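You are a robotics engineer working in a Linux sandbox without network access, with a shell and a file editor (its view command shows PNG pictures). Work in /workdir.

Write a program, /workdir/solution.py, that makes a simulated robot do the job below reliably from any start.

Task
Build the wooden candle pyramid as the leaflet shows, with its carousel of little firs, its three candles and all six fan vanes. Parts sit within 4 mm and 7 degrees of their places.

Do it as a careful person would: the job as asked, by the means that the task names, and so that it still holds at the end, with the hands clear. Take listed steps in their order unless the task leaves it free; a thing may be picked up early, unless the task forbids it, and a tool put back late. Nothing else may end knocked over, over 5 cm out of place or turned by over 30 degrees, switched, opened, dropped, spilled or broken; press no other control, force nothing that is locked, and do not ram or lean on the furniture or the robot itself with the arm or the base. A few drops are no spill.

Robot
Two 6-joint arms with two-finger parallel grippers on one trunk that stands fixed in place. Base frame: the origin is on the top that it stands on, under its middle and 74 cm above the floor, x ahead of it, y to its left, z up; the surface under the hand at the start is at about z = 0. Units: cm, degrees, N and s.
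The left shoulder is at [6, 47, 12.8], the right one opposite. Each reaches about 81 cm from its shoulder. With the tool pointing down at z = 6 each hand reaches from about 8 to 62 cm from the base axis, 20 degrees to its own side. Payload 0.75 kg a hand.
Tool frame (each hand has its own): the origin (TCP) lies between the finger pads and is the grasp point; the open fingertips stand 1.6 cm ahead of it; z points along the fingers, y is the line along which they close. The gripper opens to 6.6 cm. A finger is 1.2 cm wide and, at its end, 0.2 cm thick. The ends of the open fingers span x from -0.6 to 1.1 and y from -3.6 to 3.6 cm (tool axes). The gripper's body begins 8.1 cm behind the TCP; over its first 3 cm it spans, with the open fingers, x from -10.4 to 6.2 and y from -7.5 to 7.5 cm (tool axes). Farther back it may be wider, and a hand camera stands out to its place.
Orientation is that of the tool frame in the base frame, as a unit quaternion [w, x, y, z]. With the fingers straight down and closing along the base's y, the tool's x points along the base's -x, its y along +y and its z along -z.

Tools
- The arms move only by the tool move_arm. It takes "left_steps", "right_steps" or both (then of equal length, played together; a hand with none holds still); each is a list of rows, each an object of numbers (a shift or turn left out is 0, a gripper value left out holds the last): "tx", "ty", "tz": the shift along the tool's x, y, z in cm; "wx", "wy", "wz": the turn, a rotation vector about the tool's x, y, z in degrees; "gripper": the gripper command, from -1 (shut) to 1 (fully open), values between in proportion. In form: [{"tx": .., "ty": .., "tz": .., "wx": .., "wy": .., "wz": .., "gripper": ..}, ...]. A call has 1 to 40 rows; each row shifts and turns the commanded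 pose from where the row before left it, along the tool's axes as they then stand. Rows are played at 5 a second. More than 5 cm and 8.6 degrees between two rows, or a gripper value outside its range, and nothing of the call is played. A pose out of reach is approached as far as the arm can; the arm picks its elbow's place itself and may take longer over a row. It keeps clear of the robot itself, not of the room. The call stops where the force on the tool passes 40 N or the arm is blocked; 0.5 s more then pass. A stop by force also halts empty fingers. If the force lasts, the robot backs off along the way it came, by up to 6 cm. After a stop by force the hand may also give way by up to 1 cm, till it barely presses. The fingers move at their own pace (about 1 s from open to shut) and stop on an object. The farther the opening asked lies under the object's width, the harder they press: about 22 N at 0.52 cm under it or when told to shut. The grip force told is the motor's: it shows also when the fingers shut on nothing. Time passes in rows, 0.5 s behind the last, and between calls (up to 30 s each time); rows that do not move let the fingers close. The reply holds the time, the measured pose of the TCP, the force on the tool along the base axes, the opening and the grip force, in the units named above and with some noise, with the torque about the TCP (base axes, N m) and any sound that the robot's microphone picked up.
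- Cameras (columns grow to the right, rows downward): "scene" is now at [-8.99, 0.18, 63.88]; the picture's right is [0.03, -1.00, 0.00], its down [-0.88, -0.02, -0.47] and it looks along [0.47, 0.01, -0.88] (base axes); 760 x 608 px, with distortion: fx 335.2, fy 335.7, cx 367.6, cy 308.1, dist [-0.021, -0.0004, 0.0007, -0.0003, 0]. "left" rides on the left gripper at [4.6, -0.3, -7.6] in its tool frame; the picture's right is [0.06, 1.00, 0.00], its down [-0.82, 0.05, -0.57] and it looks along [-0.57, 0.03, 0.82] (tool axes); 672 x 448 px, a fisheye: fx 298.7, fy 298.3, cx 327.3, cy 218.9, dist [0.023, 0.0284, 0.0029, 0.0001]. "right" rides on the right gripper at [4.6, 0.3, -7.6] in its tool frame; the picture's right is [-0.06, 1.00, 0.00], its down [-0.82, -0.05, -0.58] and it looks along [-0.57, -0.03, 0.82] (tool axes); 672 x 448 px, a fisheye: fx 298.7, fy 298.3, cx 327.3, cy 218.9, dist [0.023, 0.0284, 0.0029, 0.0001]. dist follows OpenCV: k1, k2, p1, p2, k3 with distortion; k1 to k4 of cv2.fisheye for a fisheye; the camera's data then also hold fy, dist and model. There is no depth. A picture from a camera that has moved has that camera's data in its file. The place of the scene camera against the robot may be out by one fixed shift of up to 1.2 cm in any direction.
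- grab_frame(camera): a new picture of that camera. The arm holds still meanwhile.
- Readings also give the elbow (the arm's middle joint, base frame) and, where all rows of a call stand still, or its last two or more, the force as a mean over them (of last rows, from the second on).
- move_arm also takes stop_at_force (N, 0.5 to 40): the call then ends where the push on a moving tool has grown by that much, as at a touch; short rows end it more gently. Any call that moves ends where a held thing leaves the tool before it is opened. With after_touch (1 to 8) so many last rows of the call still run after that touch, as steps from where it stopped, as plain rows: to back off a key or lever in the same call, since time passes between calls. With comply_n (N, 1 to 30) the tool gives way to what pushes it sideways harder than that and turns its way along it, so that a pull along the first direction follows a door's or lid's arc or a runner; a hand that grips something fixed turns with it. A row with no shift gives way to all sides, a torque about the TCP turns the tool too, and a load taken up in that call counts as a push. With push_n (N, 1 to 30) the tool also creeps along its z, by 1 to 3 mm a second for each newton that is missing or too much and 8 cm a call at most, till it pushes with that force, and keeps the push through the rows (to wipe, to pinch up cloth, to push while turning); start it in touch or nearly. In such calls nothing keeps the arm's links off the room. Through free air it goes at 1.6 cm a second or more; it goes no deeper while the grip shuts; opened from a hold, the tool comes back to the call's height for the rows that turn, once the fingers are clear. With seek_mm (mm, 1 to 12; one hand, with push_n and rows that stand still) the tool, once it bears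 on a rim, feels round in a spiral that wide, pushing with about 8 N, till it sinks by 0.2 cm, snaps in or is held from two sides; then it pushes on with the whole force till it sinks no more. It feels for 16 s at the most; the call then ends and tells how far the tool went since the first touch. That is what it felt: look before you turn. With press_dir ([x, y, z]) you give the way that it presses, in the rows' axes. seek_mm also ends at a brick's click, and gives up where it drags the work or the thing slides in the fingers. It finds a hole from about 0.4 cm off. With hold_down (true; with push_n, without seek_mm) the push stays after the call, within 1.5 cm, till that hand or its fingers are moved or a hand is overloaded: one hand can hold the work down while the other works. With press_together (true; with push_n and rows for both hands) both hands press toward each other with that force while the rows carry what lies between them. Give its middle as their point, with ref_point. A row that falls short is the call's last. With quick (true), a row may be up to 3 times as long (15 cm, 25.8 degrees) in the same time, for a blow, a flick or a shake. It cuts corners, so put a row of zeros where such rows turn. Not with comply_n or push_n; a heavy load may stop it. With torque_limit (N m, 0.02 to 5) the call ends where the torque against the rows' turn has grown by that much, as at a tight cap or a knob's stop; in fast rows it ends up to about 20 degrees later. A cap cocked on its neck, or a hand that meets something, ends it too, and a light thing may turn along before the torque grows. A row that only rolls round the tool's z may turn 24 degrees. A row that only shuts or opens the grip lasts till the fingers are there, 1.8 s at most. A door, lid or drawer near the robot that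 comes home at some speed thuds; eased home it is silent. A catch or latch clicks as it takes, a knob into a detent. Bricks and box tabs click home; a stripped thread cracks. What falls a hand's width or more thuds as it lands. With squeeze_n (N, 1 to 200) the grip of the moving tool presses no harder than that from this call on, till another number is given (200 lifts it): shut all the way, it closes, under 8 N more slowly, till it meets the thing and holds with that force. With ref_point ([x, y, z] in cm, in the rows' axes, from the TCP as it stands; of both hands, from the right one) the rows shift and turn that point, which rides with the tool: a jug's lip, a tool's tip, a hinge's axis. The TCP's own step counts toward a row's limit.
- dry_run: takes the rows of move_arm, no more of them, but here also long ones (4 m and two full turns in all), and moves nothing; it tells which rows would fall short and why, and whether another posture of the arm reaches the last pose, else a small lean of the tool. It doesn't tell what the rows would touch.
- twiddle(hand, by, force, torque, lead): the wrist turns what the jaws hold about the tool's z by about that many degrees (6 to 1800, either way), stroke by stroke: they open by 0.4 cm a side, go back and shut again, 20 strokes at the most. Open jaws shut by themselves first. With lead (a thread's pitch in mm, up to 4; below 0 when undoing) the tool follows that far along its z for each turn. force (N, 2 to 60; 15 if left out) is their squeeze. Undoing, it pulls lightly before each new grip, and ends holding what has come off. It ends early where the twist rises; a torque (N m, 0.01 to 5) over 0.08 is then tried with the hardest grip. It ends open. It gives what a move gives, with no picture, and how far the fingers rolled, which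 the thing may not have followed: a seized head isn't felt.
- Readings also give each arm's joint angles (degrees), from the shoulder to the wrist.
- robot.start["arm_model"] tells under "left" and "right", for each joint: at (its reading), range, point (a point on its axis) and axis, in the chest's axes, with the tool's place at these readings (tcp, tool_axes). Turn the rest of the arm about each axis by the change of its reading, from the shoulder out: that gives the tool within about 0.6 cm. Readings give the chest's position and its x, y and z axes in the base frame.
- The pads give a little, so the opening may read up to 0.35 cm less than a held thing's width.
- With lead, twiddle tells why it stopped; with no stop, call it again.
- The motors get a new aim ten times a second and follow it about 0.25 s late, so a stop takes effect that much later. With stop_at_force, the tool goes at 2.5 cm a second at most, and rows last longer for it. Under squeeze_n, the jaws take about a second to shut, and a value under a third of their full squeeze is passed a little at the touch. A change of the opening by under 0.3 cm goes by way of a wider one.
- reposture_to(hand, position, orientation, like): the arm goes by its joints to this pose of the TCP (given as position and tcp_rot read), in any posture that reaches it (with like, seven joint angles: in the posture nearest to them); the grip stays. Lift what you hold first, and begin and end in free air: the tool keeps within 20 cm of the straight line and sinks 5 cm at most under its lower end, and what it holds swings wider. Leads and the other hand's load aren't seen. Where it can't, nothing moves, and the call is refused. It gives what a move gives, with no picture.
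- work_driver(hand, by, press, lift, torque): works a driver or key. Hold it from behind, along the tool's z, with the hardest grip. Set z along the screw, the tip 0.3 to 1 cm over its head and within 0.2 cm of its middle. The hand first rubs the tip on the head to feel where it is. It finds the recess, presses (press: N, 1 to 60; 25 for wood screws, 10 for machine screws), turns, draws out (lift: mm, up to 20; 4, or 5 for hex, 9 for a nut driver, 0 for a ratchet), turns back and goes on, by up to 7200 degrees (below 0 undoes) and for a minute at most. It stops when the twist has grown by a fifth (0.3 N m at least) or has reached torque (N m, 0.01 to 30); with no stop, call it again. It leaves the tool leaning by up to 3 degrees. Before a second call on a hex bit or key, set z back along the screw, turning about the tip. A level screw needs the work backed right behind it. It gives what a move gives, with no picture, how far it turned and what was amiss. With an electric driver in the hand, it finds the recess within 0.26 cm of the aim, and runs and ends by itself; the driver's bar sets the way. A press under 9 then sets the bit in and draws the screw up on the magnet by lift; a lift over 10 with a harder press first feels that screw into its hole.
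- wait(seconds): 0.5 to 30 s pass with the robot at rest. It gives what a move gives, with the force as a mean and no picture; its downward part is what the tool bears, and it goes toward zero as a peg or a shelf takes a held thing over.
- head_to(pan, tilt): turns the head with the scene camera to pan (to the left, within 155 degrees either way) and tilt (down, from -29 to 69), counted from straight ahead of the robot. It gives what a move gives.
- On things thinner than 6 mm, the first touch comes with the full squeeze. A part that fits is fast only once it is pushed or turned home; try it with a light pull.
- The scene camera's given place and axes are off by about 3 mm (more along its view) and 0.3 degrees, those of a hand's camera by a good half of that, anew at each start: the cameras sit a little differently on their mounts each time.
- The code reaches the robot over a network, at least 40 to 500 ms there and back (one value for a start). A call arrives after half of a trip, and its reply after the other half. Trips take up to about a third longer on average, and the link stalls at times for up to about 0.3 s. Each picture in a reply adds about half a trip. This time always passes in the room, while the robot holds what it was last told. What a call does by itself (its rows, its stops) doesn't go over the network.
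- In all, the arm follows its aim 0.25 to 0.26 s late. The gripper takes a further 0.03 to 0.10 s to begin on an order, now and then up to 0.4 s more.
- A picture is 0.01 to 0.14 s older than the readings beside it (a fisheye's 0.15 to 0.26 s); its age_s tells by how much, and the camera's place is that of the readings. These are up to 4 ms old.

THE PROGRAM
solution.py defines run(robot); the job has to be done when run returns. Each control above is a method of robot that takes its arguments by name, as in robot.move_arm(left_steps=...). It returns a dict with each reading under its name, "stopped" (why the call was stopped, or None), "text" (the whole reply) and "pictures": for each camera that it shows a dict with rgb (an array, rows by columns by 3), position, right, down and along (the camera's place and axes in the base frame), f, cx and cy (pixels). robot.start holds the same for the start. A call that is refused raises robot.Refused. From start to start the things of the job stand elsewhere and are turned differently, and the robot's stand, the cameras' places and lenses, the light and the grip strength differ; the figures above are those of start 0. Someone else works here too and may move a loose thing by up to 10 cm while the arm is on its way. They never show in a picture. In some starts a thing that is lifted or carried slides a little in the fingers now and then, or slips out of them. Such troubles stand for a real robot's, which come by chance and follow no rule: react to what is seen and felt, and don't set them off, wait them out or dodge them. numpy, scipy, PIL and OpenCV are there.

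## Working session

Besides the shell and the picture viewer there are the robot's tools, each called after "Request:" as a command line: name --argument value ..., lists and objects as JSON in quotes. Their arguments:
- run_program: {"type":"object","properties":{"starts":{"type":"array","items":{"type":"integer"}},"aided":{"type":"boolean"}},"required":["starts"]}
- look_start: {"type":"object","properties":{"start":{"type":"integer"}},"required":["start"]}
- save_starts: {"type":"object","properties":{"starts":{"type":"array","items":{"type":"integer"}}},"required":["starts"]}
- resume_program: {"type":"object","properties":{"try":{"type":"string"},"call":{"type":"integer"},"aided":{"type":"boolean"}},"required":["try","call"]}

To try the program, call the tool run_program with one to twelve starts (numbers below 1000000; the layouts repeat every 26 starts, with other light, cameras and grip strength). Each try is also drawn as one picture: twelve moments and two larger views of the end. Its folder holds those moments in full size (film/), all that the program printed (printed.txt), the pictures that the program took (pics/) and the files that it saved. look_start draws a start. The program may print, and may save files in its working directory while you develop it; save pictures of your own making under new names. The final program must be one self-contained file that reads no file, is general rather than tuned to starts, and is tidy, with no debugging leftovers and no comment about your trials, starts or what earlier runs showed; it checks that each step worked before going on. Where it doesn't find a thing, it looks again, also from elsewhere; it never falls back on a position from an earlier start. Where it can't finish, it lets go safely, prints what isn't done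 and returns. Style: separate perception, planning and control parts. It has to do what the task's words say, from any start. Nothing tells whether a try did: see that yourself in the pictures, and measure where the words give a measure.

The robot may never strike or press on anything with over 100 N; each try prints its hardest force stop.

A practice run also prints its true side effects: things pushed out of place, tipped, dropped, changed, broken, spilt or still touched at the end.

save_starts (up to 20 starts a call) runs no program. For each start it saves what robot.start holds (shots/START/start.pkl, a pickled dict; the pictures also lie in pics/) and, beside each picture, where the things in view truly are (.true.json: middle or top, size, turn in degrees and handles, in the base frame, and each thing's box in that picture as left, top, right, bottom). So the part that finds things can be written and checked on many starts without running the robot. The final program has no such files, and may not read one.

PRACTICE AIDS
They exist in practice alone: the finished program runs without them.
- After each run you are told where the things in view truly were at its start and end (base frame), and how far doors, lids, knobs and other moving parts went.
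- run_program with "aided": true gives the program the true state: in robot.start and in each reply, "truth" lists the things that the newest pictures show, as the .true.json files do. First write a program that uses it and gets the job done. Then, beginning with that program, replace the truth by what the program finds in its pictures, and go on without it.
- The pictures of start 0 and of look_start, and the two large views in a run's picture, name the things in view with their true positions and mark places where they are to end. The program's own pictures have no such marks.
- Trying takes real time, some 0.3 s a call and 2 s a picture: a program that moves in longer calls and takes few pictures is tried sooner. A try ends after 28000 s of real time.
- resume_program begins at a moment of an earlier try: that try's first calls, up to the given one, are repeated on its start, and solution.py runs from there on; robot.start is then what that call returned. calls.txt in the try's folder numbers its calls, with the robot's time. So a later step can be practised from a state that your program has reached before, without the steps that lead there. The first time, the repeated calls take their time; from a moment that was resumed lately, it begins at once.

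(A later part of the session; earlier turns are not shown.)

```bash
cd /workdir; cat src/50_plan.py
```

```text
# ======================================================================================
# Planning: free space, grasps, vantage points and routes
# ======================================================================================

STANDOFF = 4.0          # how far back along the fingers the hand waits before and after a grip
HOVER = 1.5             # how far a carried part clears its socket or the table
OPEN = 6.6
GAZE = unit((-0.26, 0, 1))      # where a hand's camera sees past its fingers, in the tool's axes
PITCHES = (-90, -70, -50, -40, -30, -20, -10, 0, 10, 20, 30, 38, 45, 51, 56, 70, 90, 110)
RELAY_COST = 9.0        # of laying a part down in between, against the costs of moves


def finger_tips(width):
    return FINGER_TIPS + np.sign(FINGER_TIPS[:, 1:2]) * (width / 2 - 1) * Y


@lru_cache(maxsize=None)
def hand_probes(width):
    """Points on the hand, beginning with the dense ones on the fingertips."""
    coarse = hand_shape(width).surface(1.2)
    return np.vstack([finger_tips(width), coarse[coarse[:, 2] <= -1.5]])


def arm_points(arm, joints, width):
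    """Points on the hand and then on the forearm at these true joint angles."""
    stages = arm.kin.stages(joints)
    elbow = np.linalg.multi_dot(stages[:3])
    hand = elbow @ np.linalg.multi_dot(stages[3:])
    return np.vstack([apply(hand, hand_probes(round(width, 1))), apply(elbow, FOREARM)])


FINGER_TIPS = np.array([point for point in hand_shape(2).surface(0.4) if point[2] > -1.5])
FOREARM = np.array([polar(3.2, a, z) for a in range(0, 360, 40) for z in range(-2, 31, 2)])


class Space:
    """The room that one arm has between the things, the table and the other arm."""

    def __init__(self, world, arms, arm, without=(), extra=()):
        self.arm = arm
        things = [thing for thing in world.things
                  if thing not in without and thing.host is not arm and thing.kind is not MAT]
        clouds = [thing.cloud for thing in things]
        self.bodies = [(thing.shape, inverse(thing.pose)) for thing in things]
        self.bounds = np.array([(cloud.min(0) - 1, cloud.max(0) + 1) for cloud in clouds])
        clouds += [arm_points(other, other.joints, other.width) for other in arms
                   if other is not arm and other not in without]
        self.tree = cKDTree(np.vstack(clouds + list(extra)), balanced_tree=False)

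    def gaps(self, points, most):
        return np.minimum(self.tree.query(points, distance_upper_bound=most)[0],
                          np.minimum(points[:, 2] + 0.15, most))

    def clearance(self, joints, width, most=3.0):
        """The gaps round the fingertips and round the rest of the arm."""
        gaps = self.gaps(arm_points(self.arm, joints, width), most + 0.5)
        tips = len(FINGER_TIPS)
        return gaps[:tips].min() - 0.08, gaps[tips:].min() - 0.5

    def tip_gap(self, hand, width):
        """The exact gap round the fingertips; negative where they would press into something."""
        tips = apply(hand, finger_tips(width))
        close = ((tips.max(0) > self.bounds[:, 0]) & (tips.min(0) < self.bounds[:, 1])).all(1)
        return min([tips[:, 2].min() + 0.07] + [shape.distances(apply(back, tips)).min()
                                                for shape, back in compress(self.bodies, close)])

    def crowding(self, stops):
        """A cost for passing these stops (hand pose, opening), infinite if one collides."""
        cost = 0
        for hand, width in stops:
            tips = self.tip_gap(hand, width)
            if tips < -0.1 or (body := self.clearance(self.arm.kin.solve(hand), width)[1]) < -0.1:
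                return np.inf
            cost = max(cost, 1.5 * max(1 - tips / 0.6, 0) ** 2 + 2 * max(1 - body / 2.2, 0) ** 2
                       + 60 * max(0.15 - min(tips, body), 0))
        return cost

    def route(self, goal, width, load=np.empty((0, 3))):
        """Postures to pass on the way to a goal, with the points of a load; None if it is barred."""
        router = Router(self, goal, width, load)
        return router.plain(2.5) or router.plain(1.2) or router.winding(1.0)


class Router:
    """Finds a way between two postures that keeps a margin, which is less near tight ends."""

    def __init__(self, space, goal, width, load):
        self.space, self.kin, self.width, self.load = space, space.arm.kin, width, load
        self.start, self.goal = space.arm.joints, goal
        self.ends = [(self.kin.forward(joints)[:3, 3], self.room(joints))
                     for joints in (self.start, goal)]

    def room(self, joints, most=3.0):
        load = apply(self.kin.forward(joints), self.load)
        return min(*self.space.clearance(joints, self.width, most),
                   self.space.gaps(load, most + 0.1).min(initial=9) - 0.1)

    def free(self, a, b, margin):
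        for joints in between(self.kin, a, b, 1.5, 5):
            place = self.kin.forward(joints)[:3, 3]
            needs = [min(0.7 * gap, gap - 0.1) + 0.15 * max(np.linalg.norm(place - end) - 3, 0)
                     for end, gap in self.ends]
            if self.room(joints, margin + 0.01) < min(margin, *needs):
                return False
        return True

    def exits(self, joints):
        """An end of the way, and postures above and behind it."""
        end = self.kin.forward(joints)
        inward = unit((self.kin.shoulder - end[:3, 3]) * (1, 1, 0))
        shifts = [rise * Z + way for rise in (0, 4, 9, 15, 22)
                  for way in (0 * Z, -6 * end[:3, 2], 8 * inward, 16 * inward)]
        return [joints] + [self.kin.limited(self.kin.solve(shifted(end, shift))) for shift in shifts[1:]]

    def plain(self, margin):
        """The shortest way that leaves by one exit and arrives by another."""
        firsts, lasts = self.exits(self.start), self.exits(self.goal)
        leaves = lru_cache(None)(lambda i: self.free(self.start, firsts[i], margin))
        arrives = lru_cache(None)(lambda j: self.free(self.goal, lasts[j], margin))
        ways = {(i, j): [first] * (i > 0) + [last] * (j > 0) + [self.goal]
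                for i, first in enumerate(firsts) for j, last in enumerate(lasts)}
        for i, j in sorted(ways, key=lambda pair: effort(self.start, *ways[pair])):
            if leaves(i) and arrives(j) and self.free(lasts[j], firsts[i], margin):
                return ways[i, j]
        return None

    def winding(self, margin):
        """A way found by growing random branches from both ends until they meet."""
        rng, trees = np.random.default_rng(0), ([[self.start]], [[self.goal]])
        for side in (0, 1) * 250:
            branch = trees[side][rng.integers(len(trees[side]))]
            step = rng.normal((0, -5, 0, 0, 0, 0), (10, 8, 12, 18, 18, 35)) * rng.uniform(0.3, 1.5)
            joints = self.kin.limited(branch[-1] + step)
            if self.free(branch[-1], joints, margin):
                trees[side].append(branch + [joints])
                other = min(trees[1 - side], key=lambda way: effort(way[-1], joints))
                if self.free(joints, other[-1], margin):
                    return self.straightened((branch + [joints] + other[::-1])[::1 - 2 * side], margin)
        return None

    def straightened(self, way, margin):
        """The postures of a way after its first one, without those that can be skipped."""
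        if len(way) < 3:
            return way[1:]
        reached = next((i for i in range(len(way) - 1, 1, -1) if self.free(way[0], way[i], margin)), 1)
        return [way[reached]] + self.straightened(way[reached:], margin)


def effort(*postures):
    """About how many rows it takes to pass through these postures."""
    return (np.linalg.norm(np.diff(postures, axis=0) * (0.2, 0.2, 0.14, 0.1, 0.1, 0.11), axis=1) + 2).sum()


def duration(kin, a, b, shift=4.2, angle=7.5):
    """How many steps of at most this shift and turn lead from one posture to another."""
    hands = [kin.forward(joints) for joints in np.linspace(a, b, 4)]
    steps = np.array([step_between(*pair) for pair in zip(hands, hands[1:])])
    return max(3 * np.linalg.norm(steps[:, :3], axis=1).max() / shift,
               3 * np.linalg.norm(steps[:, 3:], axis=1).max() / angle, np.abs(b - a).max() / (1.5 * angle))


def between(kin, a, b, shift, angle):
    return np.linspace(a, b, int(np.ceil(duration(kin, a, b, shift, angle))) + 1)[1:]


def backed(hand, distance=STANDOFF):
    return hand @ pose(-distance * Z)


def parting_width(width):
    """The opening with which the fingers leave a part of this width."""
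    return min(width + 0.8, OPEN)


def approach_width(width):
    return min(width + 1.1, OPEN)


def viewing_width(width):
    return min(width + 3.0, OPEN)


class Holds:
    """Ways to hold a kind of part. Each is a row of hand poses that its symmetry makes alike."""

    def __init__(self, kind, grasps, widths, costs):
        self.grasps = kind.twins @ np.array(grasps)[:, None]
        self.widths, self.costs = widths, np.array(costs)


@lru_cache(maxsize=None)
def holds_of(kind):
    rows = []
    for grip in kind.grips:
        for pitch, spin in product(PITCHES, grip.spins):
            grasp = grip.frame @ turn(spin * Z) @ turn((180 - pitch) * Y) @ pose(-grip.pad)
            body = apply(inverse(grasp), kind.cloud)
            bulges = body[(body[:, 2] < -1.5) | (np.abs(body[:, 1]) > grip.width / 2 + 0.25)]
            if hand_shape(grip.width).distances(bulges).min(initial=1) > 0.25:
                rows.append((grasp, grip.width, grip.cost + 0.5 * ((pitch - grip.pitch) / 50) ** 2))
    return Holds(kind, *zip(*rows))


class End:
    """One end of a move: a part's pose there, and what each hold of it costs one arm.

    The costs begin with the arm's strain; the crowding is added only where it is asked for.
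    """

    def __init__(self, space, holds, where, host=None, socket=None, cost=0.0, picking=False):
        self.space, self.holds, self.where, self.picking = space, holds, where, picking
        self.host, self.socket = host, socket
        self.rise = (socket.travel if socket else 0) + HOVER
        self.hands = hands = where @ holds.grasps
        self.costs = np.full(hands.shape[:2], np.inf)
        down = hands[..., 2, 2] < 0.1
        self.costs[down] = cost + hands[down][:, 2, 1] ** 2 + np.maximum.reduce([
            space.arm.kin.strain(stop[down])
            for stop in (hands, backed(hands), pose(self.rise * Z) @ hands)])
        self.checked = np.zeros(self.costs.shape, bool)

    def hand(self, hold):
        return self.hands[hold, self.costs[hold].argmin()]

    def final(self, hold):
        """Whether the cheapest hand pose of a hold has its crowding in; else it gets it now."""
        index = hold, self.costs[hold].argmin()
        if self.checked[index] or np.isinf(self.costs[index]):
            return True
        hand, width = self.hands[index], self.holds.widths[hold]
        passing = approach_width(width) if self.picking else parting_width(width)
        stops = [(hand, passing), (backed(hand, 1.5), passing),
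                 (backed(hand), viewing_width(width) if self.picking else passing)]
        stops += [(shifted(hand, z * Z), width) for z in np.arange(self.rise, 0.5, -3)]
        self.costs[index] += self.space.crowding(stops)
        self.checked[index] = True
        return False


class Move:
    """Taking a part with one hand at a start, unless it is held, and setting it down at a goal."""

    def __init__(self, part, ends, hold, cost):
        self.part, self.ends, self.cost = part, ends, cost
        self.start, self.goal = ends[0], ends[-1]
        self.arm, self.width = self.goal.space.arm, self.goal.holds.widths[hold]
        self.hands = [end.hand(hold) for end in ends]


def least_costs(stages):
    """For each hold, a lower bound of the cost of passing one end out of each stage."""
    return stages[0][0].holds.costs + sum(
        np.min([end.costs.min(1) for end in ends], axis=0) for ends in stages)


def cheapest(part, *stages):
    """The cheapest move through one end out of each stage; None if there is none."""
    while True:
        costs = least_costs(stages)
        hold = costs.argmin()
        if np.isinf(costs[hold]):
            return None
        chosen = [min(ends, key=lambda end: end.costs[hold].min()) for ends in stages]
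        if all(end.final(hold) for end in chosen):
            return Move(part, chosen, hold, costs[hold])


def best(moves):
    return min(filter(None, moves), key=lambda move: move.cost, default=None)


def takings(part):
    """The (pose, cost) in which a part may be taken: shutting fingers cant or roll a lying one."""
    where = part.pose
    if part.socket or where[2, 2] > 0.95:
        return [(where, 0)]
    if part.kind.symmetry != ROUND:
        return [(where @ pivot(2 * Z, cant * X), (cant / 25) ** 2) for cant in (0, 14, 28, -14, -28)]
    where = where @ turn(heading(where[2]) * Z)
    return [(where @ pose(way * Y), 5 * abs(way)) for way in (0, 0.4, -0.4)]


def laid_down(kind):
    """How a part rests when it is laid down, and the (pose, cost) from which it gets there."""
    if kind is VANE:
        return kind.rests[0], [
            (pose(height * Z, rot(pitch * Y) @ rot(roll * X)), cost) for roll, pitch, height, cost in (
                (-31, 9.3, 0.3, 0), (-5, 6.5, 0.2, 0), (-55, 2, 0.4, 0.5), (-118, -9.5, 3.5, 4))]
    rest = kind.rests[-1 if kind is FIR else 0]
    return rest, [(shifted(rest, 0.1 * Z), 0)] + [(pose(0.1 * Z), 3)] * (kind in (FIR, CANDLE))


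def hidden_share(arm, hand, spots, screens):
    """The share of some points that screens or the fingers hide from a hand's camera."""
    eye = apply(hand, arm.mount.pose[:3, 3])
    return np.any([shape.hides(apply(back, eye), apply(back, spots))
                   for shape, back in screens + [(hand_shape(OPEN), inverse(hand))]], axis=0).mean()


def roomy(space, options):
    """Of options (cost, hand pose), the hand poses with ample room round them, cheapest first."""
    return (hand for _, hand in sorted(options, key=lambda option: option[0])
            if min(space.clearance(space.arm.kin.solve(hand), OPEN, 4)) > 3)


class Planner:
    """Chooses who takes which part in what way to where, and from where it is watched."""

    def __init__(self, arms, world):
        self.arms, self.world = arms, world
        self.failed = []        # hand poses that have not worked out

    def space(self, arm, without=(), extra=()):
        return Space(self.world, self.arms, arm, without, extra)

    def space_beside(self, helper, move):
        """The room that the idle arm has while the other one is at the ends of a move."""
        return self.space(helper, [move.arm], [
            arm_points(move.arm, move.arm.kin.solve(stop), OPEN)
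            for end, hand in zip(move.ends, move.hands)
            for stop in (hand, backed(hand), shifted(hand, (end.rise + 2) * Z))])

    def wary(self, ends):
        """The ends, with a cost added for hand poses like those that have failed."""
        for end, failed in product(ends, self.failed):
            apart = np.linalg.norm(end.hands[..., :3, :] - failed[:3], axis=-2)
            end.costs += 2 * (apart[..., 3] < STANDOFF + 2) * np.maximum(1 - 2 * apart[..., :3].max(-1), 0)
        return ends

    def starts(self, arm, part):
        """The ends at which an arm may take a part."""
        space, holds = self.space(arm, [part, *self.arms]), holds_of(part.kind)
        ends = [End(space, holds, where, part.host, part.socket, cost, picking=True)
                for where, cost in takings(part)]
        for end in ends:
            swings = np.abs(arm.kin.solve(backed(end.hands)) - arm.joints).max(-1)
            end.costs += 0.3 * np.minimum(swings / 15, 1) + swings / 500
        return self.wary(ends)

    def goals(self, arm, kind, holds):
        """For each vacant socket, the ends at which an arm may set a kind of part into it."""
        space, ends = self.space(arm, self.arms), []
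        for host, socket in self.world.vacancies(kind):
            home = host.pose @ socket.pose
            if socket.turns:
                home = nearest_twin(home, turn(socket.kind.symmetry / 2 * Z), ROUND)
            ends.append(self.wary([End(space, holds, home @ turn(spin * Z), host, socket, abs(spin) / 20)
                                   for spin in (range(-60, 60, 10) if socket.turns else (0,))]))
        return ends

    def next_move(self, kind, parts=None):
        """The best move for one of these parts, leaving the others the sockets that they need."""
        spare = self.world.spare(kind)
        goals = {arm: self.goals(arm, kind, holds_of(kind)) for arm in self.arms}
        starts = {(arm, part): self.starts(arm, part) for arm in self.arms for part in spare}
        table = [[best(cheapest(part, starts[arm, part], goals[arm][i]) for arm in self.arms)
                  for i in range(len(self.world.vacancies(kind)))] for part in spare]
        pairs = linear_sum_assignment([[min(move.cost, RELAY_COST) if move else RELAY_COST + 1
                                        for move in row] for row in table])
        parts = parts or spare
        direct = best(table[i][j] for i, j in zip(*pairs) if spare[i] in parts)
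        if direct and direct.cost < RELAY_COST:
            return direct
        return best([direct, *islice(filter(None, (self.relay(part, starts, goals) for part in parts)), 1)])

    def free_spots(self, part, count=120):
        """Places and headings on the table, spread evenly, where a part has room to lie."""
        rest = laid_down(part.kind)[0]
        others = np.vstack([thing.cloud for thing in self.world.things
                            if not is_held(thing) and thing.kind is not MAT])
        tree = cKDTree(others[:, :2])
        outline = apply(rest, part.kind.cloud[::len(part.kind.cloud) // 25] - part.shape.middle)
        outline -= rest[:3, 3]
        spots = [pose((x, y, 0), rot((yaw + 7 * x + 3 * y) * Z))
                 for x, y, yaw in product(range(8, 52, 3), range(-30, 52, 3), range(0, 360, 45))]
        spots = [spot @ pose(-apply(rest, part.shape.middle) * (1, 1, 0)) for spot in spots
                 if tree.query(apply(spot, outline)[:, :2])[0].min() > 2.8]
        order = np.random.default_rng(0).permutation(len(spots))
        middle = [i for i in order if abs(spots[i][1, 3]) < 16][:count // 2]
        return [spots[i] for i in dict.fromkeys([*middle, *order])][:count]

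    def relay(self, part, starts, goals):
        """A move that lays a part down where and how it can be taken on to its socket."""
        kind = part.kind
        rest, releases = laid_down(kind)
        spaces = {arm: self.space(arm, [part, *self.arms]) for arm in self.arms}
        if part.host in self.arms:
            firsts = [(part.host, self.present_hold(part), [])]
        else:
            firsts = [(arm, holds_of(kind), [starts[arm, part]]) for arm in self.arms
                      if cheapest(part, starts[arm, part])]
        options = []
        for spot in self.free_spots(part) if firsts else ():
            there = [stages + [[End(spaces[arm], holds, spot @ where, cost=cost)
                                for where, cost in releases]] for arm, holds, stages in firsts]
            onward = [[[End(spaces[arm], holds_of(kind), spot @ rest, picking=True)],
                       sum(goals[arm], [])] for arm in self.arms]
            options.append((there, onward))

        def bound(legs):
            return sum(min(least_costs(stages).min() for stages in leg) for leg in legs)

        found = []
        while options and len(found) < 4:
            options.sort(key=bound)
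            legs = options.pop(0)
            if np.isinf(bound(legs)):
                break
            moves = [best(cheapest(part, *stages) for stages in leg) for leg in legs]
            if all(moves):
                moves[0].cost += 2 * moves[1].cost + RELAY_COST / 2
                found.append(moves[0])
        return best(found)

    def present_hold(self, part):
        return Holds(part.kind, [inverse(part.link.pose)], [part.host.width + PAD_GIVE], [0])

    def delivery(self, part, shelve):
        """The move that sets a held part down: in a socket, unless told to shelve it on the table."""
        sockets = sum(self.goals(part.host, part.kind, self.present_hold(part)), [])
        for end in sockets:
            end.costs += 3 * (end.socket is not part.meant_for)
        if sockets and not shelve and (move := cheapest(part, sockets)):
            return move
        goals = {arm: self.goals(arm, part.kind, holds_of(part.kind)) for arm in self.arms}
        return sockets and self.relay(part, {}, goals) or self.unloading(part)

    def unloading(self, part):
        """A move that sets a held part on the table, turned as nearly as may be as it will rest."""
        space, holds = self.space(part.host, self.arms), self.present_hold(part)
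        rest, ends = laid_down(part.kind)[0], []
        slope = rotvec(swing(part.pose[2, :3], rest[2, :3]))
        for spot, share in product(self.free_spots(part, 40), (0, 0.3, 0.6, 1)):
            where = spot @ rest @ turn(share * slope)
            lowest = apply(where, part.kind.cloud)[:, 2].min()
            ends.append(End(space, holds, shifted(where, (0.1 - lowest) * Z), cost=10 * share))
        return ends and cheapest(part, ends)

    def vantages(self, arm, target, distances, pitches, rolls=(0,)):
        """The reachable hand poses from which an arm's camera has a point in clear view."""
        outward = heading(target - arm.kin.shoulder)
        hands = np.array([
            pose(target, rot((outward + yaw) * Z) @ rot((180 - pitch) * Y) @ rot(roll * X))
            @ pose(-arm.mount.pose[:3, 3] - distance * GAZE)
            for yaw, pitch, roll, distance in product(range(-75, 76, 15), pitches, rolls, distances)])
        costs = arm.kin.strain(hands)
        return [(cost, hand) for cost, hand in zip(costs, hands) if cost < 0.8]

    def calibration_poses(self, arm, count):
        """Postures, as unlike as may be, in which the hand's camera sees the base."""
        space, target = self.space(arm), self.world.of(BASE)[0].middle
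        options = [arm.kin.solve(hand) for aside in (-10 * Y, 10 * Y) for _, hand
                   in self.vantages(arm, target + aside, (28, 36), (0, 20, 40), (-12, 12))]
        options = [joints for joints in options
                   if abs(joints[3]) < 65 and min(space.clearance(joints, OPEN, 6)) > 5]
        chosen = sorted(options, key=lambda joints: np.abs(joints[[3, 5]]).sum())[:1]
        while len(chosen) < min(count, len(options)):
            chosen.append(max(options, key=lambda joints: min(
                np.linalg.norm((joints - other) * (2, 2, 2, 1, 1, 0.5)) for other in chosen)))
        return sorted(chosen, key=lambda joints: joints[5])

    def screens(self, subject):
        """What may hide a subject, as (shape, the room's pose in its axes)."""
        return [(thing.shape, inverse(thing.pose)) for thing in self.world.things
                if thing is not subject and thing.kind is not MAT]

    def lookouts(self, arm, spots, distances, subject=None):
        """Hand poses in free air from which an arm's camera sees these points, best first."""
        screens = self.screens(subject)
        return roomy(self.space(arm), [
            (cost + 4 * hidden_share(arm, hand, spots, screens), hand)
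            for cost, hand in self.vantages(arm, spots.mean(0), distances, (0, 20, 40, 58))])

    def watch_poses(self, helper, move):
        """Where the idle hand is out of a move's way and sees its end from another side, best first."""
        worker, part, goal = move.arm, move.part, move.goal
        hovering, working = shifted(goal.where, goal.rise * Z), shifted(move.hands[-1], goal.rise * Z)
        gate, cloud = hovering[:3, 3] - HOVER * Z, part.kind.cloud
        spots = np.vstack([apply(hovering, cloud[np.argsort(np.linalg.norm(cloud, axis=1))[:240:12]]),
                           [gate + polar(1, a, 0.1) for a in range(0, 360, 20)]])
        screens = self.screens(part) + [(hand_shape(round(move.width, 1)), inverse(working))]
        busy_ray = unit(gate - apply(working, worker.mount.pose[:3, 3]))
        options = []
        for cost, hand in self.vantages(helper, gate, (18, 23, 29, 36), (25, 42, 58)) + [
                (-0.5, helper.pose)]:
            ray = gate - apply(hand, helper.mount.pose[:3, 3])
            if angle_between(hand[:3, :3] @ GAZE, ray) < 14:
                options.append((0.5 * cost + 2 * hidden_share(helper, hand, spots, screens)
                                + 1.2 * (unit(ray[:2]) @ busy_ray[:2]) ** 2
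                                + (unit(ray) @ busy_ray) ** 2 + np.linalg.norm(ray) / 25, hand))
        return roomy(self.space_beside(helper, move), options)
```

```bash
cd /workdir; cat src/60_arm.py; cat src/25_parts.py
```

```text
# ======================================================================================
# Control 1: one arm
# ======================================================================================

JOINT_NUDGE = np.array([0.4, 0.4, 0.4, 1.0, 1.0, 1.0])      # the least turn that a joint repeats well
PAD_GIVE = 0.12         # by how much the opening reads less than a held part's width
EMPTY = 0.15            # the opening under which the fingers hold nothing


class Setback(Exception):
    """A step did not work out and has to be planned anew."""


class Arm:
    """One arm: what it reads, what it was last told, and its ways of moving."""

    halo = 0.12

    def __init__(self, robot, side, readings):
        self.robot, self.side, self.readings = robot, side, readings
        start = robot.start
        self.kin = Kinematics(start['arm_model'][side], start['chest position'])
        self.trim = Link(np.eye(4), TRIM_SPREAD)
        self.aim = self.read
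        self.mount = Link(inverse(self.read) @ camera_pose(start['pictures'][side]),
                          (0.25, 0.25, 0.25, 0.35, 0.35, 0.35))

    @property
    def read(self):
        axes = Rotation.from_quat(np.roll(self.readings[self.side + '_tcp_rot'], -1)).as_matrix()
        return pose(self.readings[self.side + '_position'], axes)

    @property
    def width(self):
        return self.readings[self.side + '_gripper_width']

    @property
    def joints(self):
        return self.kin.solve(self.pose)

    @property
    def chain(self):
        return self.kin.chain(self.kin.solve(self.read)) + [self.trim]

    @property
    def pose(self):
        return chain_pose(self.chain)

    @property
    def shape(self):
        return hand_shape(round(self.width, 2))

    def readings_for(self, joints):
        """What the joints would read with the hand truly in this posture."""
        hand = inverse(self.kin.foot.pose) @ self.kin.forward(joints) @ inverse(self.trim.pose)
        return self.kin.solve(hand) - self.kin.bias

    def lag(self, joints):
        """By how much friction holds each joint back; the shoulder's grows with the reach."""
        reach = np.linalg.norm((self.kin.forward(joints)[:3, 3] - self.kin.shoulder)[:2])
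        return np.array([0.25, 0.08 + 0.012 * reach, 0.45, 0.25, 0.22, 0.35])

    def send(self, aims, width=None):
        """Play one row for each aim, or more where a step is too long."""
        rows = []
        for aim in aims:
            step = step_between(self.aim, aim)
            pieces = int(max(np.linalg.norm(step[:3]) / 4.95, np.linalg.norm(step[3:]) / 8.5)) + 1
            for left in range(pieces, 0, -1):
                step = step_between(self.aim, aim) / left
                self.aim = nudged(self.aim, step)
                rows.append(dict(zip(('tx', 'ty', 'tz', 'wx', 'wy', 'wz'), step.round(5).tolist())))
        if width is not None:
            rows[len(rows) // 3]['gripper'] = float(np.clip(2 * width / OPEN - 1, -1, 1))
        for first in range(0, len(rows), 40):
            reply = self.robot.move_arm(**{self.side + '_steps': rows[first:first + 40]})
            self.readings.update(reply)
            if reply['stopped']:
                self.aim = self.read
                raise Setback(reply['stopped'])

    def follow(self, path, width=None, free=True):
        """Lead the joints along a path of true angles, each aimed ahead by what friction takes.

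        In free air, the error that remains is made up for in the moves that follow.
        """
        here = self.kin.solve(self.read)
        lead = np.clip((self.kin.solve(self.aim) - here) / self.lag(here), -1, 1)
        aims = []
        for joints in map(self.readings_for, path):
            lead = np.clip(lead + 5 * (joints - here) / JOINT_NUDGE, -1, 1)
            aims.append(self.kin.forward(joints + lead * self.lag(joints)))
            here = joints
        self.send(aims, width)
        if free:
            miss = here - self.kin.solve(self.read)
            self.aim = self.kin.forward(self.kin.solve(self.aim) - miss + np.clip(0.3 * miss, -0.2, 0.2))

    def line(self, goal, pace=1.0, start=None):
        """The path of a straight move, at so many cm a row."""
        start = self.pose if start is None else start
        step = step_between(start, goal)
        count = int(max(np.linalg.norm(step[:3]), np.linalg.norm(step[3:]) / 5) / pace) + 1
        return [self.kin.solve(nudged(start, step * i / count)) for i in range(1, count + 1)]

    def travel(self, waypoints, width=None):
        """Swing by the joints through waypoints, easing in and out at each."""
        path, here = [], self.joints
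        for joints in waypoints:
            cruise = max(int(np.ceil(duration(self.kin, here, joints) - 1.3)), 0)
            shares = np.cumsum([0.5] + [1] * cruise + [0.6, 0.2])
            path += [here + (joints - here) * share for share in shares / shares[-1]]
            here = joints
        self.trim = Link(np.eye(4), TRIM_SPREAD)
        self.follow(path + [here], width)
        if not near(self.pose, self.kin.forward(here), 2.5, 6):
            raise Setback(f'the {self.side} arm did not get there')

    def reach(self, goal, width=None, within=0.15):
        """Move straight to a pose nearby, and once more if friction left the hand off it."""
        for _ in range(2):
            self.follow(self.line(goal) + [self.kin.solve(goal)], width)
            if np.linalg.norm(goal[:3, 3] - self.pose[:3, 3]) < within:
                break

    def settle(self, goal, point, within, rounds=3):
        """Bring a point of the hand exactly over where it is at a goal pose, ready to go down.

        Joints that stick come to rest alike after like moves, so the same short approach is
        repeated with the last error taken off.
        """
        target = self.kin.solve(goal)
        ahead = self.kin.solve(shifted(goal, -Z)) - target
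        run_up = np.where(ahead < 0, -1, 1) * np.maximum(JOINT_NUDGE, 0.4 * np.abs(ahead))
        for _ in range(rounds):
            self.follow(self.line(self.kin.forward(target - run_up))
                        + [target - share * run_up for share in (1, 0.5, 0)])
            miss = apply(goal, point) - apply(self.pose, point)
            if np.hypot(*miss[:2]) < within and abs(miss[2]) < 0.25:
                break
        return miss

    def stir(self, centre):
        """Circle round a pose in a widening spiral, and come back to it."""
        self.follow([self.kin.solve(shifted(centre, polar(radius, 60 * i)))
                     for i, radius in enumerate([*np.linspace(0.15, 0.45, 12), 0, 0])], free=False)

    def shut(self):
        self.send([self.aim], 0)

    def let_go(self, width):
        """Stop pressing on anything, and then open to this width."""
        self.send([self.read] * 3, width)
# ======================================================================================
# Perception 2: the catalogue of the kit, its surroundings and the hand
# ======================================================================================

ROUND = 0               # the symmetry of a turned part
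RACK_PITCH = 5.28
UPRIGHT = np.eye(4)
LOOSE = (0.04, 1.5, 2)  # the play of a part in a rack or a slot


class Kind:
    """One sort of thing. Its origin is at the foot of its axis, and z is up when it is fitted.

    paint: its main material; symmetry: the turn about z after which it looks the same;
    rests: its poses on a table, the usual one first; grips: the places to hold it;
    sockets: the places where other things go into or onto it.
    """

    def __init__(self, name, shape, paint, symmetry, rests=(UPRIGHT,), grips=(), sockets=(),
                 grain=0.4):
        self.name, self.shape, self.paint, self.symmetry = name, shape.done(), paint, symmetry
        self.rests, self.grips, self.sockets = rests, grips, sockets
        self.cloud = shape.surface(grain)
        self.twins = np.array([turn(angle * Z) for angle in range(0, 360, symmetry or 10)])


class Grip:
    """A place where the pads can hold a part, with the part's width there.

    depth: how far ahead of the TCP it is held; pitch: the hand's best lean from the part's
    axis; spins: the turns about that axis that suit; roll: a turn of it about the part's x.
    """

    def __init__(self, point, width, cost=0.0, depth=0.6, pitch=35, spins=(0,), roll=0):
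        self.frame, self.width, self.cost = pose(point, rot(roll * X)), width, cost
        self.pad, self.pitch, self.spins = np.array([0.33, 0, depth]), pitch, spins


class Socket:
    """Where a kind of part sits when it is home, and how far it travels in contact before.

    play: the sigmas of its shift, lean and spin there; turns: whether it spins freely;
    droop: by how much it tips under its own weight.
    """

    def __init__(self, kind, place, travel, yaw=0, play=(0.02, 0.5, 2), turns=False, droop=0):
        self.kind, self.pose, self.travel = kind, pose(place, rot(yaw * Z)), travel
        shift, lean, spin = play
        self.spread, self.turns = (shift, shift, 0.05, lean, lean, spin), turns
        self.droop = pivot(travel / 2 * Z, droop * Y)


def lying(height, tilt=90):
    return pose(height * Z, rot(tilt * Y))


def spindle_kind():
    shape = Shape()
    shape.lathe([(0.25, 0), (0.39, 0.3), (0.39, 17.2), (0.25, 17.5)], BRASS)
    return Kind('spindle', shape, BRASS, ROUND, [lying(0.4)],
                [Grip(7.5 * Z, 0.8), Grip(10 * Z, 0.8, 0.4), Grip(13 * Z, 0.8, 1)],
                [Socket(DISC, 3 * Z, 14.5, play=(0.03, 0.3, 10), turns=True),
                 Socket(HUB, 15.6 * Z, 1.9, play=(0.03, 3, 10), turns=True)])


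def pillar_kind():
    shape = Shape()
    peg = [(0.25, 0), (0.38, 0.35), (0.38, 1.3)]
    half = [(0.8, 1.3), (0.8, 2.46), (0.6, 2.88), (0.73, 3.29), (0.6, 3.85), (0.76, 5.3)]
    shape.lathe(peg, BEECH)
    shape.lathe(half + [(r, 12.1 - z) for r, z in half[::-1]], NAVY)
    shape.lathe([(r, 12.1 - z) for r, z in peg[::-1]], BEECH)
    return Kind('pillar', shape, NAVY, ROUND, [lying(0.8)],
                [Grip(6.05 * Z, 1.6), Grip(10.2 * Z, 1.6, 1)])


def candle_kind():
    shape = Shape()
    shape.lathe([(0.55, 0), (0.7, 0.3), (0.7, 5.79), (0.2, 6.5)], WHITE)
    return Kind('candle', shape, WHITE, ROUND, [lying(0.7), UPRIGHT],
                [Grip(4 * Z, 1.4), Grip(5 * Z, 1.4, 0.3)])


def fir_kind():
    shape = Shape()
    shape.lathe([(0.16, 0), (0.29, 0.25), (0.29, 0.78)], BEECH)
    shape.lathe([(1.235, 0.78), (1.235, 1.57), (0.815, 2.42), (1.03, 2.42), (0.49, 3.73),
                 (0.735, 3.73), (0.09, 5.4)], GREEN)
    return Kind('fir', shape, GREEN, ROUND, [UPRIGHT, lying(0.12, 36), lying(1.56, 103.3)],
                [Grip(1.6 * Z, 2.45, depth=1.15), Grip(2.8 * Z, 2.0, 1.5, depth=1.0)])


def vane_kind():
    shape = Shape()
    shape.box((-0.68, 0.68), (-0.215, 0.215), (0, 2.48), BEECH)
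    shape.box((0.6, 1.5), (-0.215, 0.215), (1.45, 2.48), BEECH)
    shape.box((1.46, 3.49), (-0.585, 0.585), (1.42, 2.53), BEECH)
    blade = [(x, side * y, z) for x, y in ((3.47, 0.6), (9.1, 2.11), (10.09, 1.62), (10.47, 0.1))
             for side in (-1, 1) for z in (-0.13, 0.13)]
    shape.block(apply(pose(1.98 * Z, rot(30.3 * X)), blade), BEECH)
    rests = [pose(height * Z, rot(pitch * Y) @ rot(roll * X)) for roll, pitch, height in VANE_RESTS]
    places = ((0.15, 2.2, 0.45, 0, 0), (2.35, 2, 1.17, 2, 0), (2.35, 2, 1.11, 3, 90),
              (2.35, 2, 1.11, 3, -90), (2.35, 2, 1.17, 3, 180), (0.15, 2, 0.45, 3, 180))
    grips = [Grip((x, 0, z), width, cost + spin / 150, 1.1, 0, [spin], roll)
             for (x, z, width, cost, roll), spin in product(places, (0, 180))]
    return Kind('vane', shape, BEECH, 360, rests, grips)


def hub_kind():
    shape = Shape()
    shape.lathe([(2.9, 0.03), (2.9, 2.42)], BEECH)
    shape.lathe([(0.37, 2.42), (0.66, 3.2), (0.585, 4.06), (0.06, 4.82)], BRASS)
    for angle in range(0, 360, 60):
        shape.slot((1.05, 2.46), (-0.24, 0.24), 2.42, turn(angle * Z))
    return Kind('hub', shape, BEECH, 60, grips=[Grip(1.5 * Z, 5.8, spins=range(0, 60, 10))],
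                sockets=[Socket(VANE, polar(1.755, a, 1.07), 1.35, a, (0.02, 1, 0.7), droop=2.6)
                         for a in range(0, 360, 60)])


def disc_kind():
    shape = Shape()
    shape.lathe([(4.78, 0.03), (4.78, 1.19)], WHITE)
    shape.lathe([(1.0, 1.19), (1.0, 2.8)], WHITE)
    shape.hole(2.8 * Z, 0.42)
    for angle in (0, 120, 240):
        shape.hole(polar(3.21, angle, 1.19), 0.315)
    return Kind('disc', shape, WHITE, 120, grips=[Grip(2.35 * Z, 2.0, 0, 1.0, 50, range(0, 120, 10))],
                sockets=[Socket(FIR, polar(3.21, a, 0.46), 0.73) for a in (0, 120, 240)])


def yoke_kind():
    shape = Shape()
    shape.lathe([(1.4, 0.03), (1.4, 2.8)], RED)
    shape.hole(2.8 * Z, 0.465)
    for angle in (0, 120, 240):
        shape.box((1.25, 5.56), (-0.69, 0.69), (0.1, 1.0), RED, turn(angle * Z))
        shape.lathe([(1.2, 0.03), (1.2, 1.11)], RED, polar(6.61, angle))
        shape.hole(polar(6.61, angle, 1.11), 0.44)
    return Kind('yoke', shape, RED, 120, grips=[Grip(2.2 * Z, 2.8, 0, 0.9, 35, range(0, 120, 10))])


def base_kind():
    shape = Shape()
    shape.block([polar(10.8, a, z) for a in range(0, 360, 60) for z in (0.07, 2)], WALNUT)
    shape.lathe([(1.095, 2), (1.095, 3.4)], BRASS)
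    shape.hole(3.4 * Z, 0.41)
    sockets = [Socket(SPINDLE, 0.4 * Z, 3.0, play=(0.02, 0.7, 0.1)),
               Socket(YOKE, 11.5 * Z, 6.4, 60, (0.08, 0.3, 1))]
    for angle in (0, 120, 240):
        shape.lathe([(1.18, 2), (1.18, 3.58)], BRASS, polar(8.31, angle))
        shape.hole(polar(8.31, angle, 3.58), 0.72)
        shape.hole(polar(6.61, angle + 60, 2), 0.39)
        sockets += [Socket(CANDLE, polar(8.31, angle, 2.03), 1.55),
                    Socket(PILLAR, polar(6.61, angle + 60, 0.72), 1.28)]
    return Kind('base', shape, WALNUT, 120, sockets=sockets, grain=0.6)


def rack_kind(name, paint, size, contents):
    """A bar with a row of holes; contents lists (kind, depth of its hole)."""
    length, width, height = size
    shape, sockets = Shape(), []
    shape.box((-length / 2, length / 2), (-width / 2, width / 2), (0.07, height), paint)
    for i, (kind, depth) in enumerate(contents):
        mouth = np.array([(i - (len(contents) - 1) / 2) * RACK_PITCH, 0.93 * (kind is VANE), height])
        sockets.append(Socket(kind, mouth - depth * Z, depth, 90, LOOSE, droop=3.5 * (kind is VANE)))
        if kind is VANE:
            shape.slot((-0.24, 0.24), (-0.71, 0.71), 0, pose(mouth))
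        elif kind is FIR:
            shape.hole(mouth, 0.31)
    return Kind(name, shape, paint, 360, sockets=sockets, grain=0.7)


def mat_kind():
    shape = Shape()
    shape.box((-17.5, 17.5), (-36.5, 36.5), (0, 0.07), FELT)
    return Kind('mat', shape, FELT, 180, grain=20)


def surroundings_kind():
    """What stands round the mat: the leaflet on its stand and the kits to either side."""
    shape = Shape()
    shape.block([(x, y, z) for y in (-22.2, 20.5) for x, z in ((17, 0), (30.6, 27.5), (31, 0))],
                CLUTTER, edges=False)
    for xs, ys, height in (((-17, 17), (-46, -40.5), 1.5), ((-15, 15), (-75, -50), 9.5),
                           ((16, 32), (-75, -53), 28), ((-17, 2), (55, 75), 9),
                           ((0, 16), (60, 75), 28), ((-18, 18), (-50, -37.5), 0.1)):
        shape.box(xs, ys, (0, height), CLUTTER, edges=False)
    return Kind('surroundings', shape, CLUTTER, 360, grain=1.0)


def trunk_kind():
    """The fixed parts of the robot: the post of its head and the feet of its arms."""
    shape = Shape()
    shape.lathe([(5.2, 0), (5.2, 4.5), (4.3, 12)], BLACK, 0.4 * X)
    shape.block([polar(3, a, z) + x * X for a in range(0, 360, 45) for x, z in ((0, 12), (-11, 52))],
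                BLACK, edges=False)
    for y in (-47, 47):
        shape.lathe([(10.3, 0), (10.3, 1.2), (6.8, 1.2), (6.8, 8), (5.5, 16)], BLACK,
                    np.array([6, y, 0]))
    return Kind('trunk', shape, BLACK, 360, grain=0.9)


@lru_cache(maxsize=None)
def hand_shape(width):
    """The gripper at this opening, in the tool's axes. Only its fingers have edges."""
    shape = Shape()
    for side in (-1, 1):
        tip = [(x, y, 1.616) for x in (-0.117, 0.874) for y in (0, 0.17)]
        root = [(x, y, -5) for x in (-2.523, 2.15) for y in (0.665, 3.155)]
        knuckle = [(x, y, z) for y in (0.685, 2.9) for x, z in (
            (2, -3.8), (2.9, -4.9), (2.9, -5.7), (2.1, -7.9), (-1.9, -7.9), (-2.55, -5.6),
            (-2.47, -4.9))]
        for corners, edges in ((tip + root, True), (knuckle, False)):
            shape.block((np.array(corners) + width / 2 * Y) * (1, side, 1), BLACK, edges)
    shape.rows = [row for row in shape.rows if row[2] > -4.8]
    shape.box((-2.6, 2.6), (-7.5, 7.5), (-10.6, -8.1), BLACK, edges=False)
    shape.box((2.6, 6.2), (-1.8, 1.8), (-10, -8.1), BLACK, edges=False)
    shape.block([(x, y, z) for y in (-2.7, 2.7) for x, z in (
        (-2.6, -12), (-8.5, -9.6), (-10.4, -10.2), (-11, -12.8), (-7, -14.4), (-2.6, -14))],
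        BLACK, edges=False)
    shape.block([polar(3.6, a, z) for a in range(0, 360, 45) for z in (-22.5, -10.6)],
                BLACK, edges=False)
    return shape.done()


VANE_RESTS = [(-31, 9.3, 0.2), (151, 5.2, 2.8), (-90, -9.6, 0.33), (90, -9.6, 0.33)]
PILLAR, CANDLE, FIR, VANE = pillar_kind(), candle_kind(), fir_kind(), vane_kind()
HUB, DISC, YOKE = hub_kind(), disc_kind(), yoke_kind()
SPINDLE = spindle_kind()
BASE, MAT, SURROUNDINGS, TRUNK = base_kind(), mat_kind(), surroundings_kind(), trunk_kind()
RACKS = (rack_kind('vane rack', WALNUT, (30, 4.2, 2.6), [(VANE, 1.35)] * 6),
         rack_kind('candle rack', BEECH, (30, 4, 2), [(FIR, 0.78)] * 3 + [(CANDLE, 1.4)] * 3),
         rack_kind('pillar rack', BEECH, (19.9, 4.4, 2.6), [(PILLAR, 1.3)] * 3 + [(SPINDLE, 2.0)]))

# The leaflet's steps after the base: which parts, and how many.
LEAFLET = {SPINDLE: 1, DISC: 1, FIR: 3, PILLAR: 3, YOKE: 1, CANDLE: 3, HUB: 1, VANE: 6}
```

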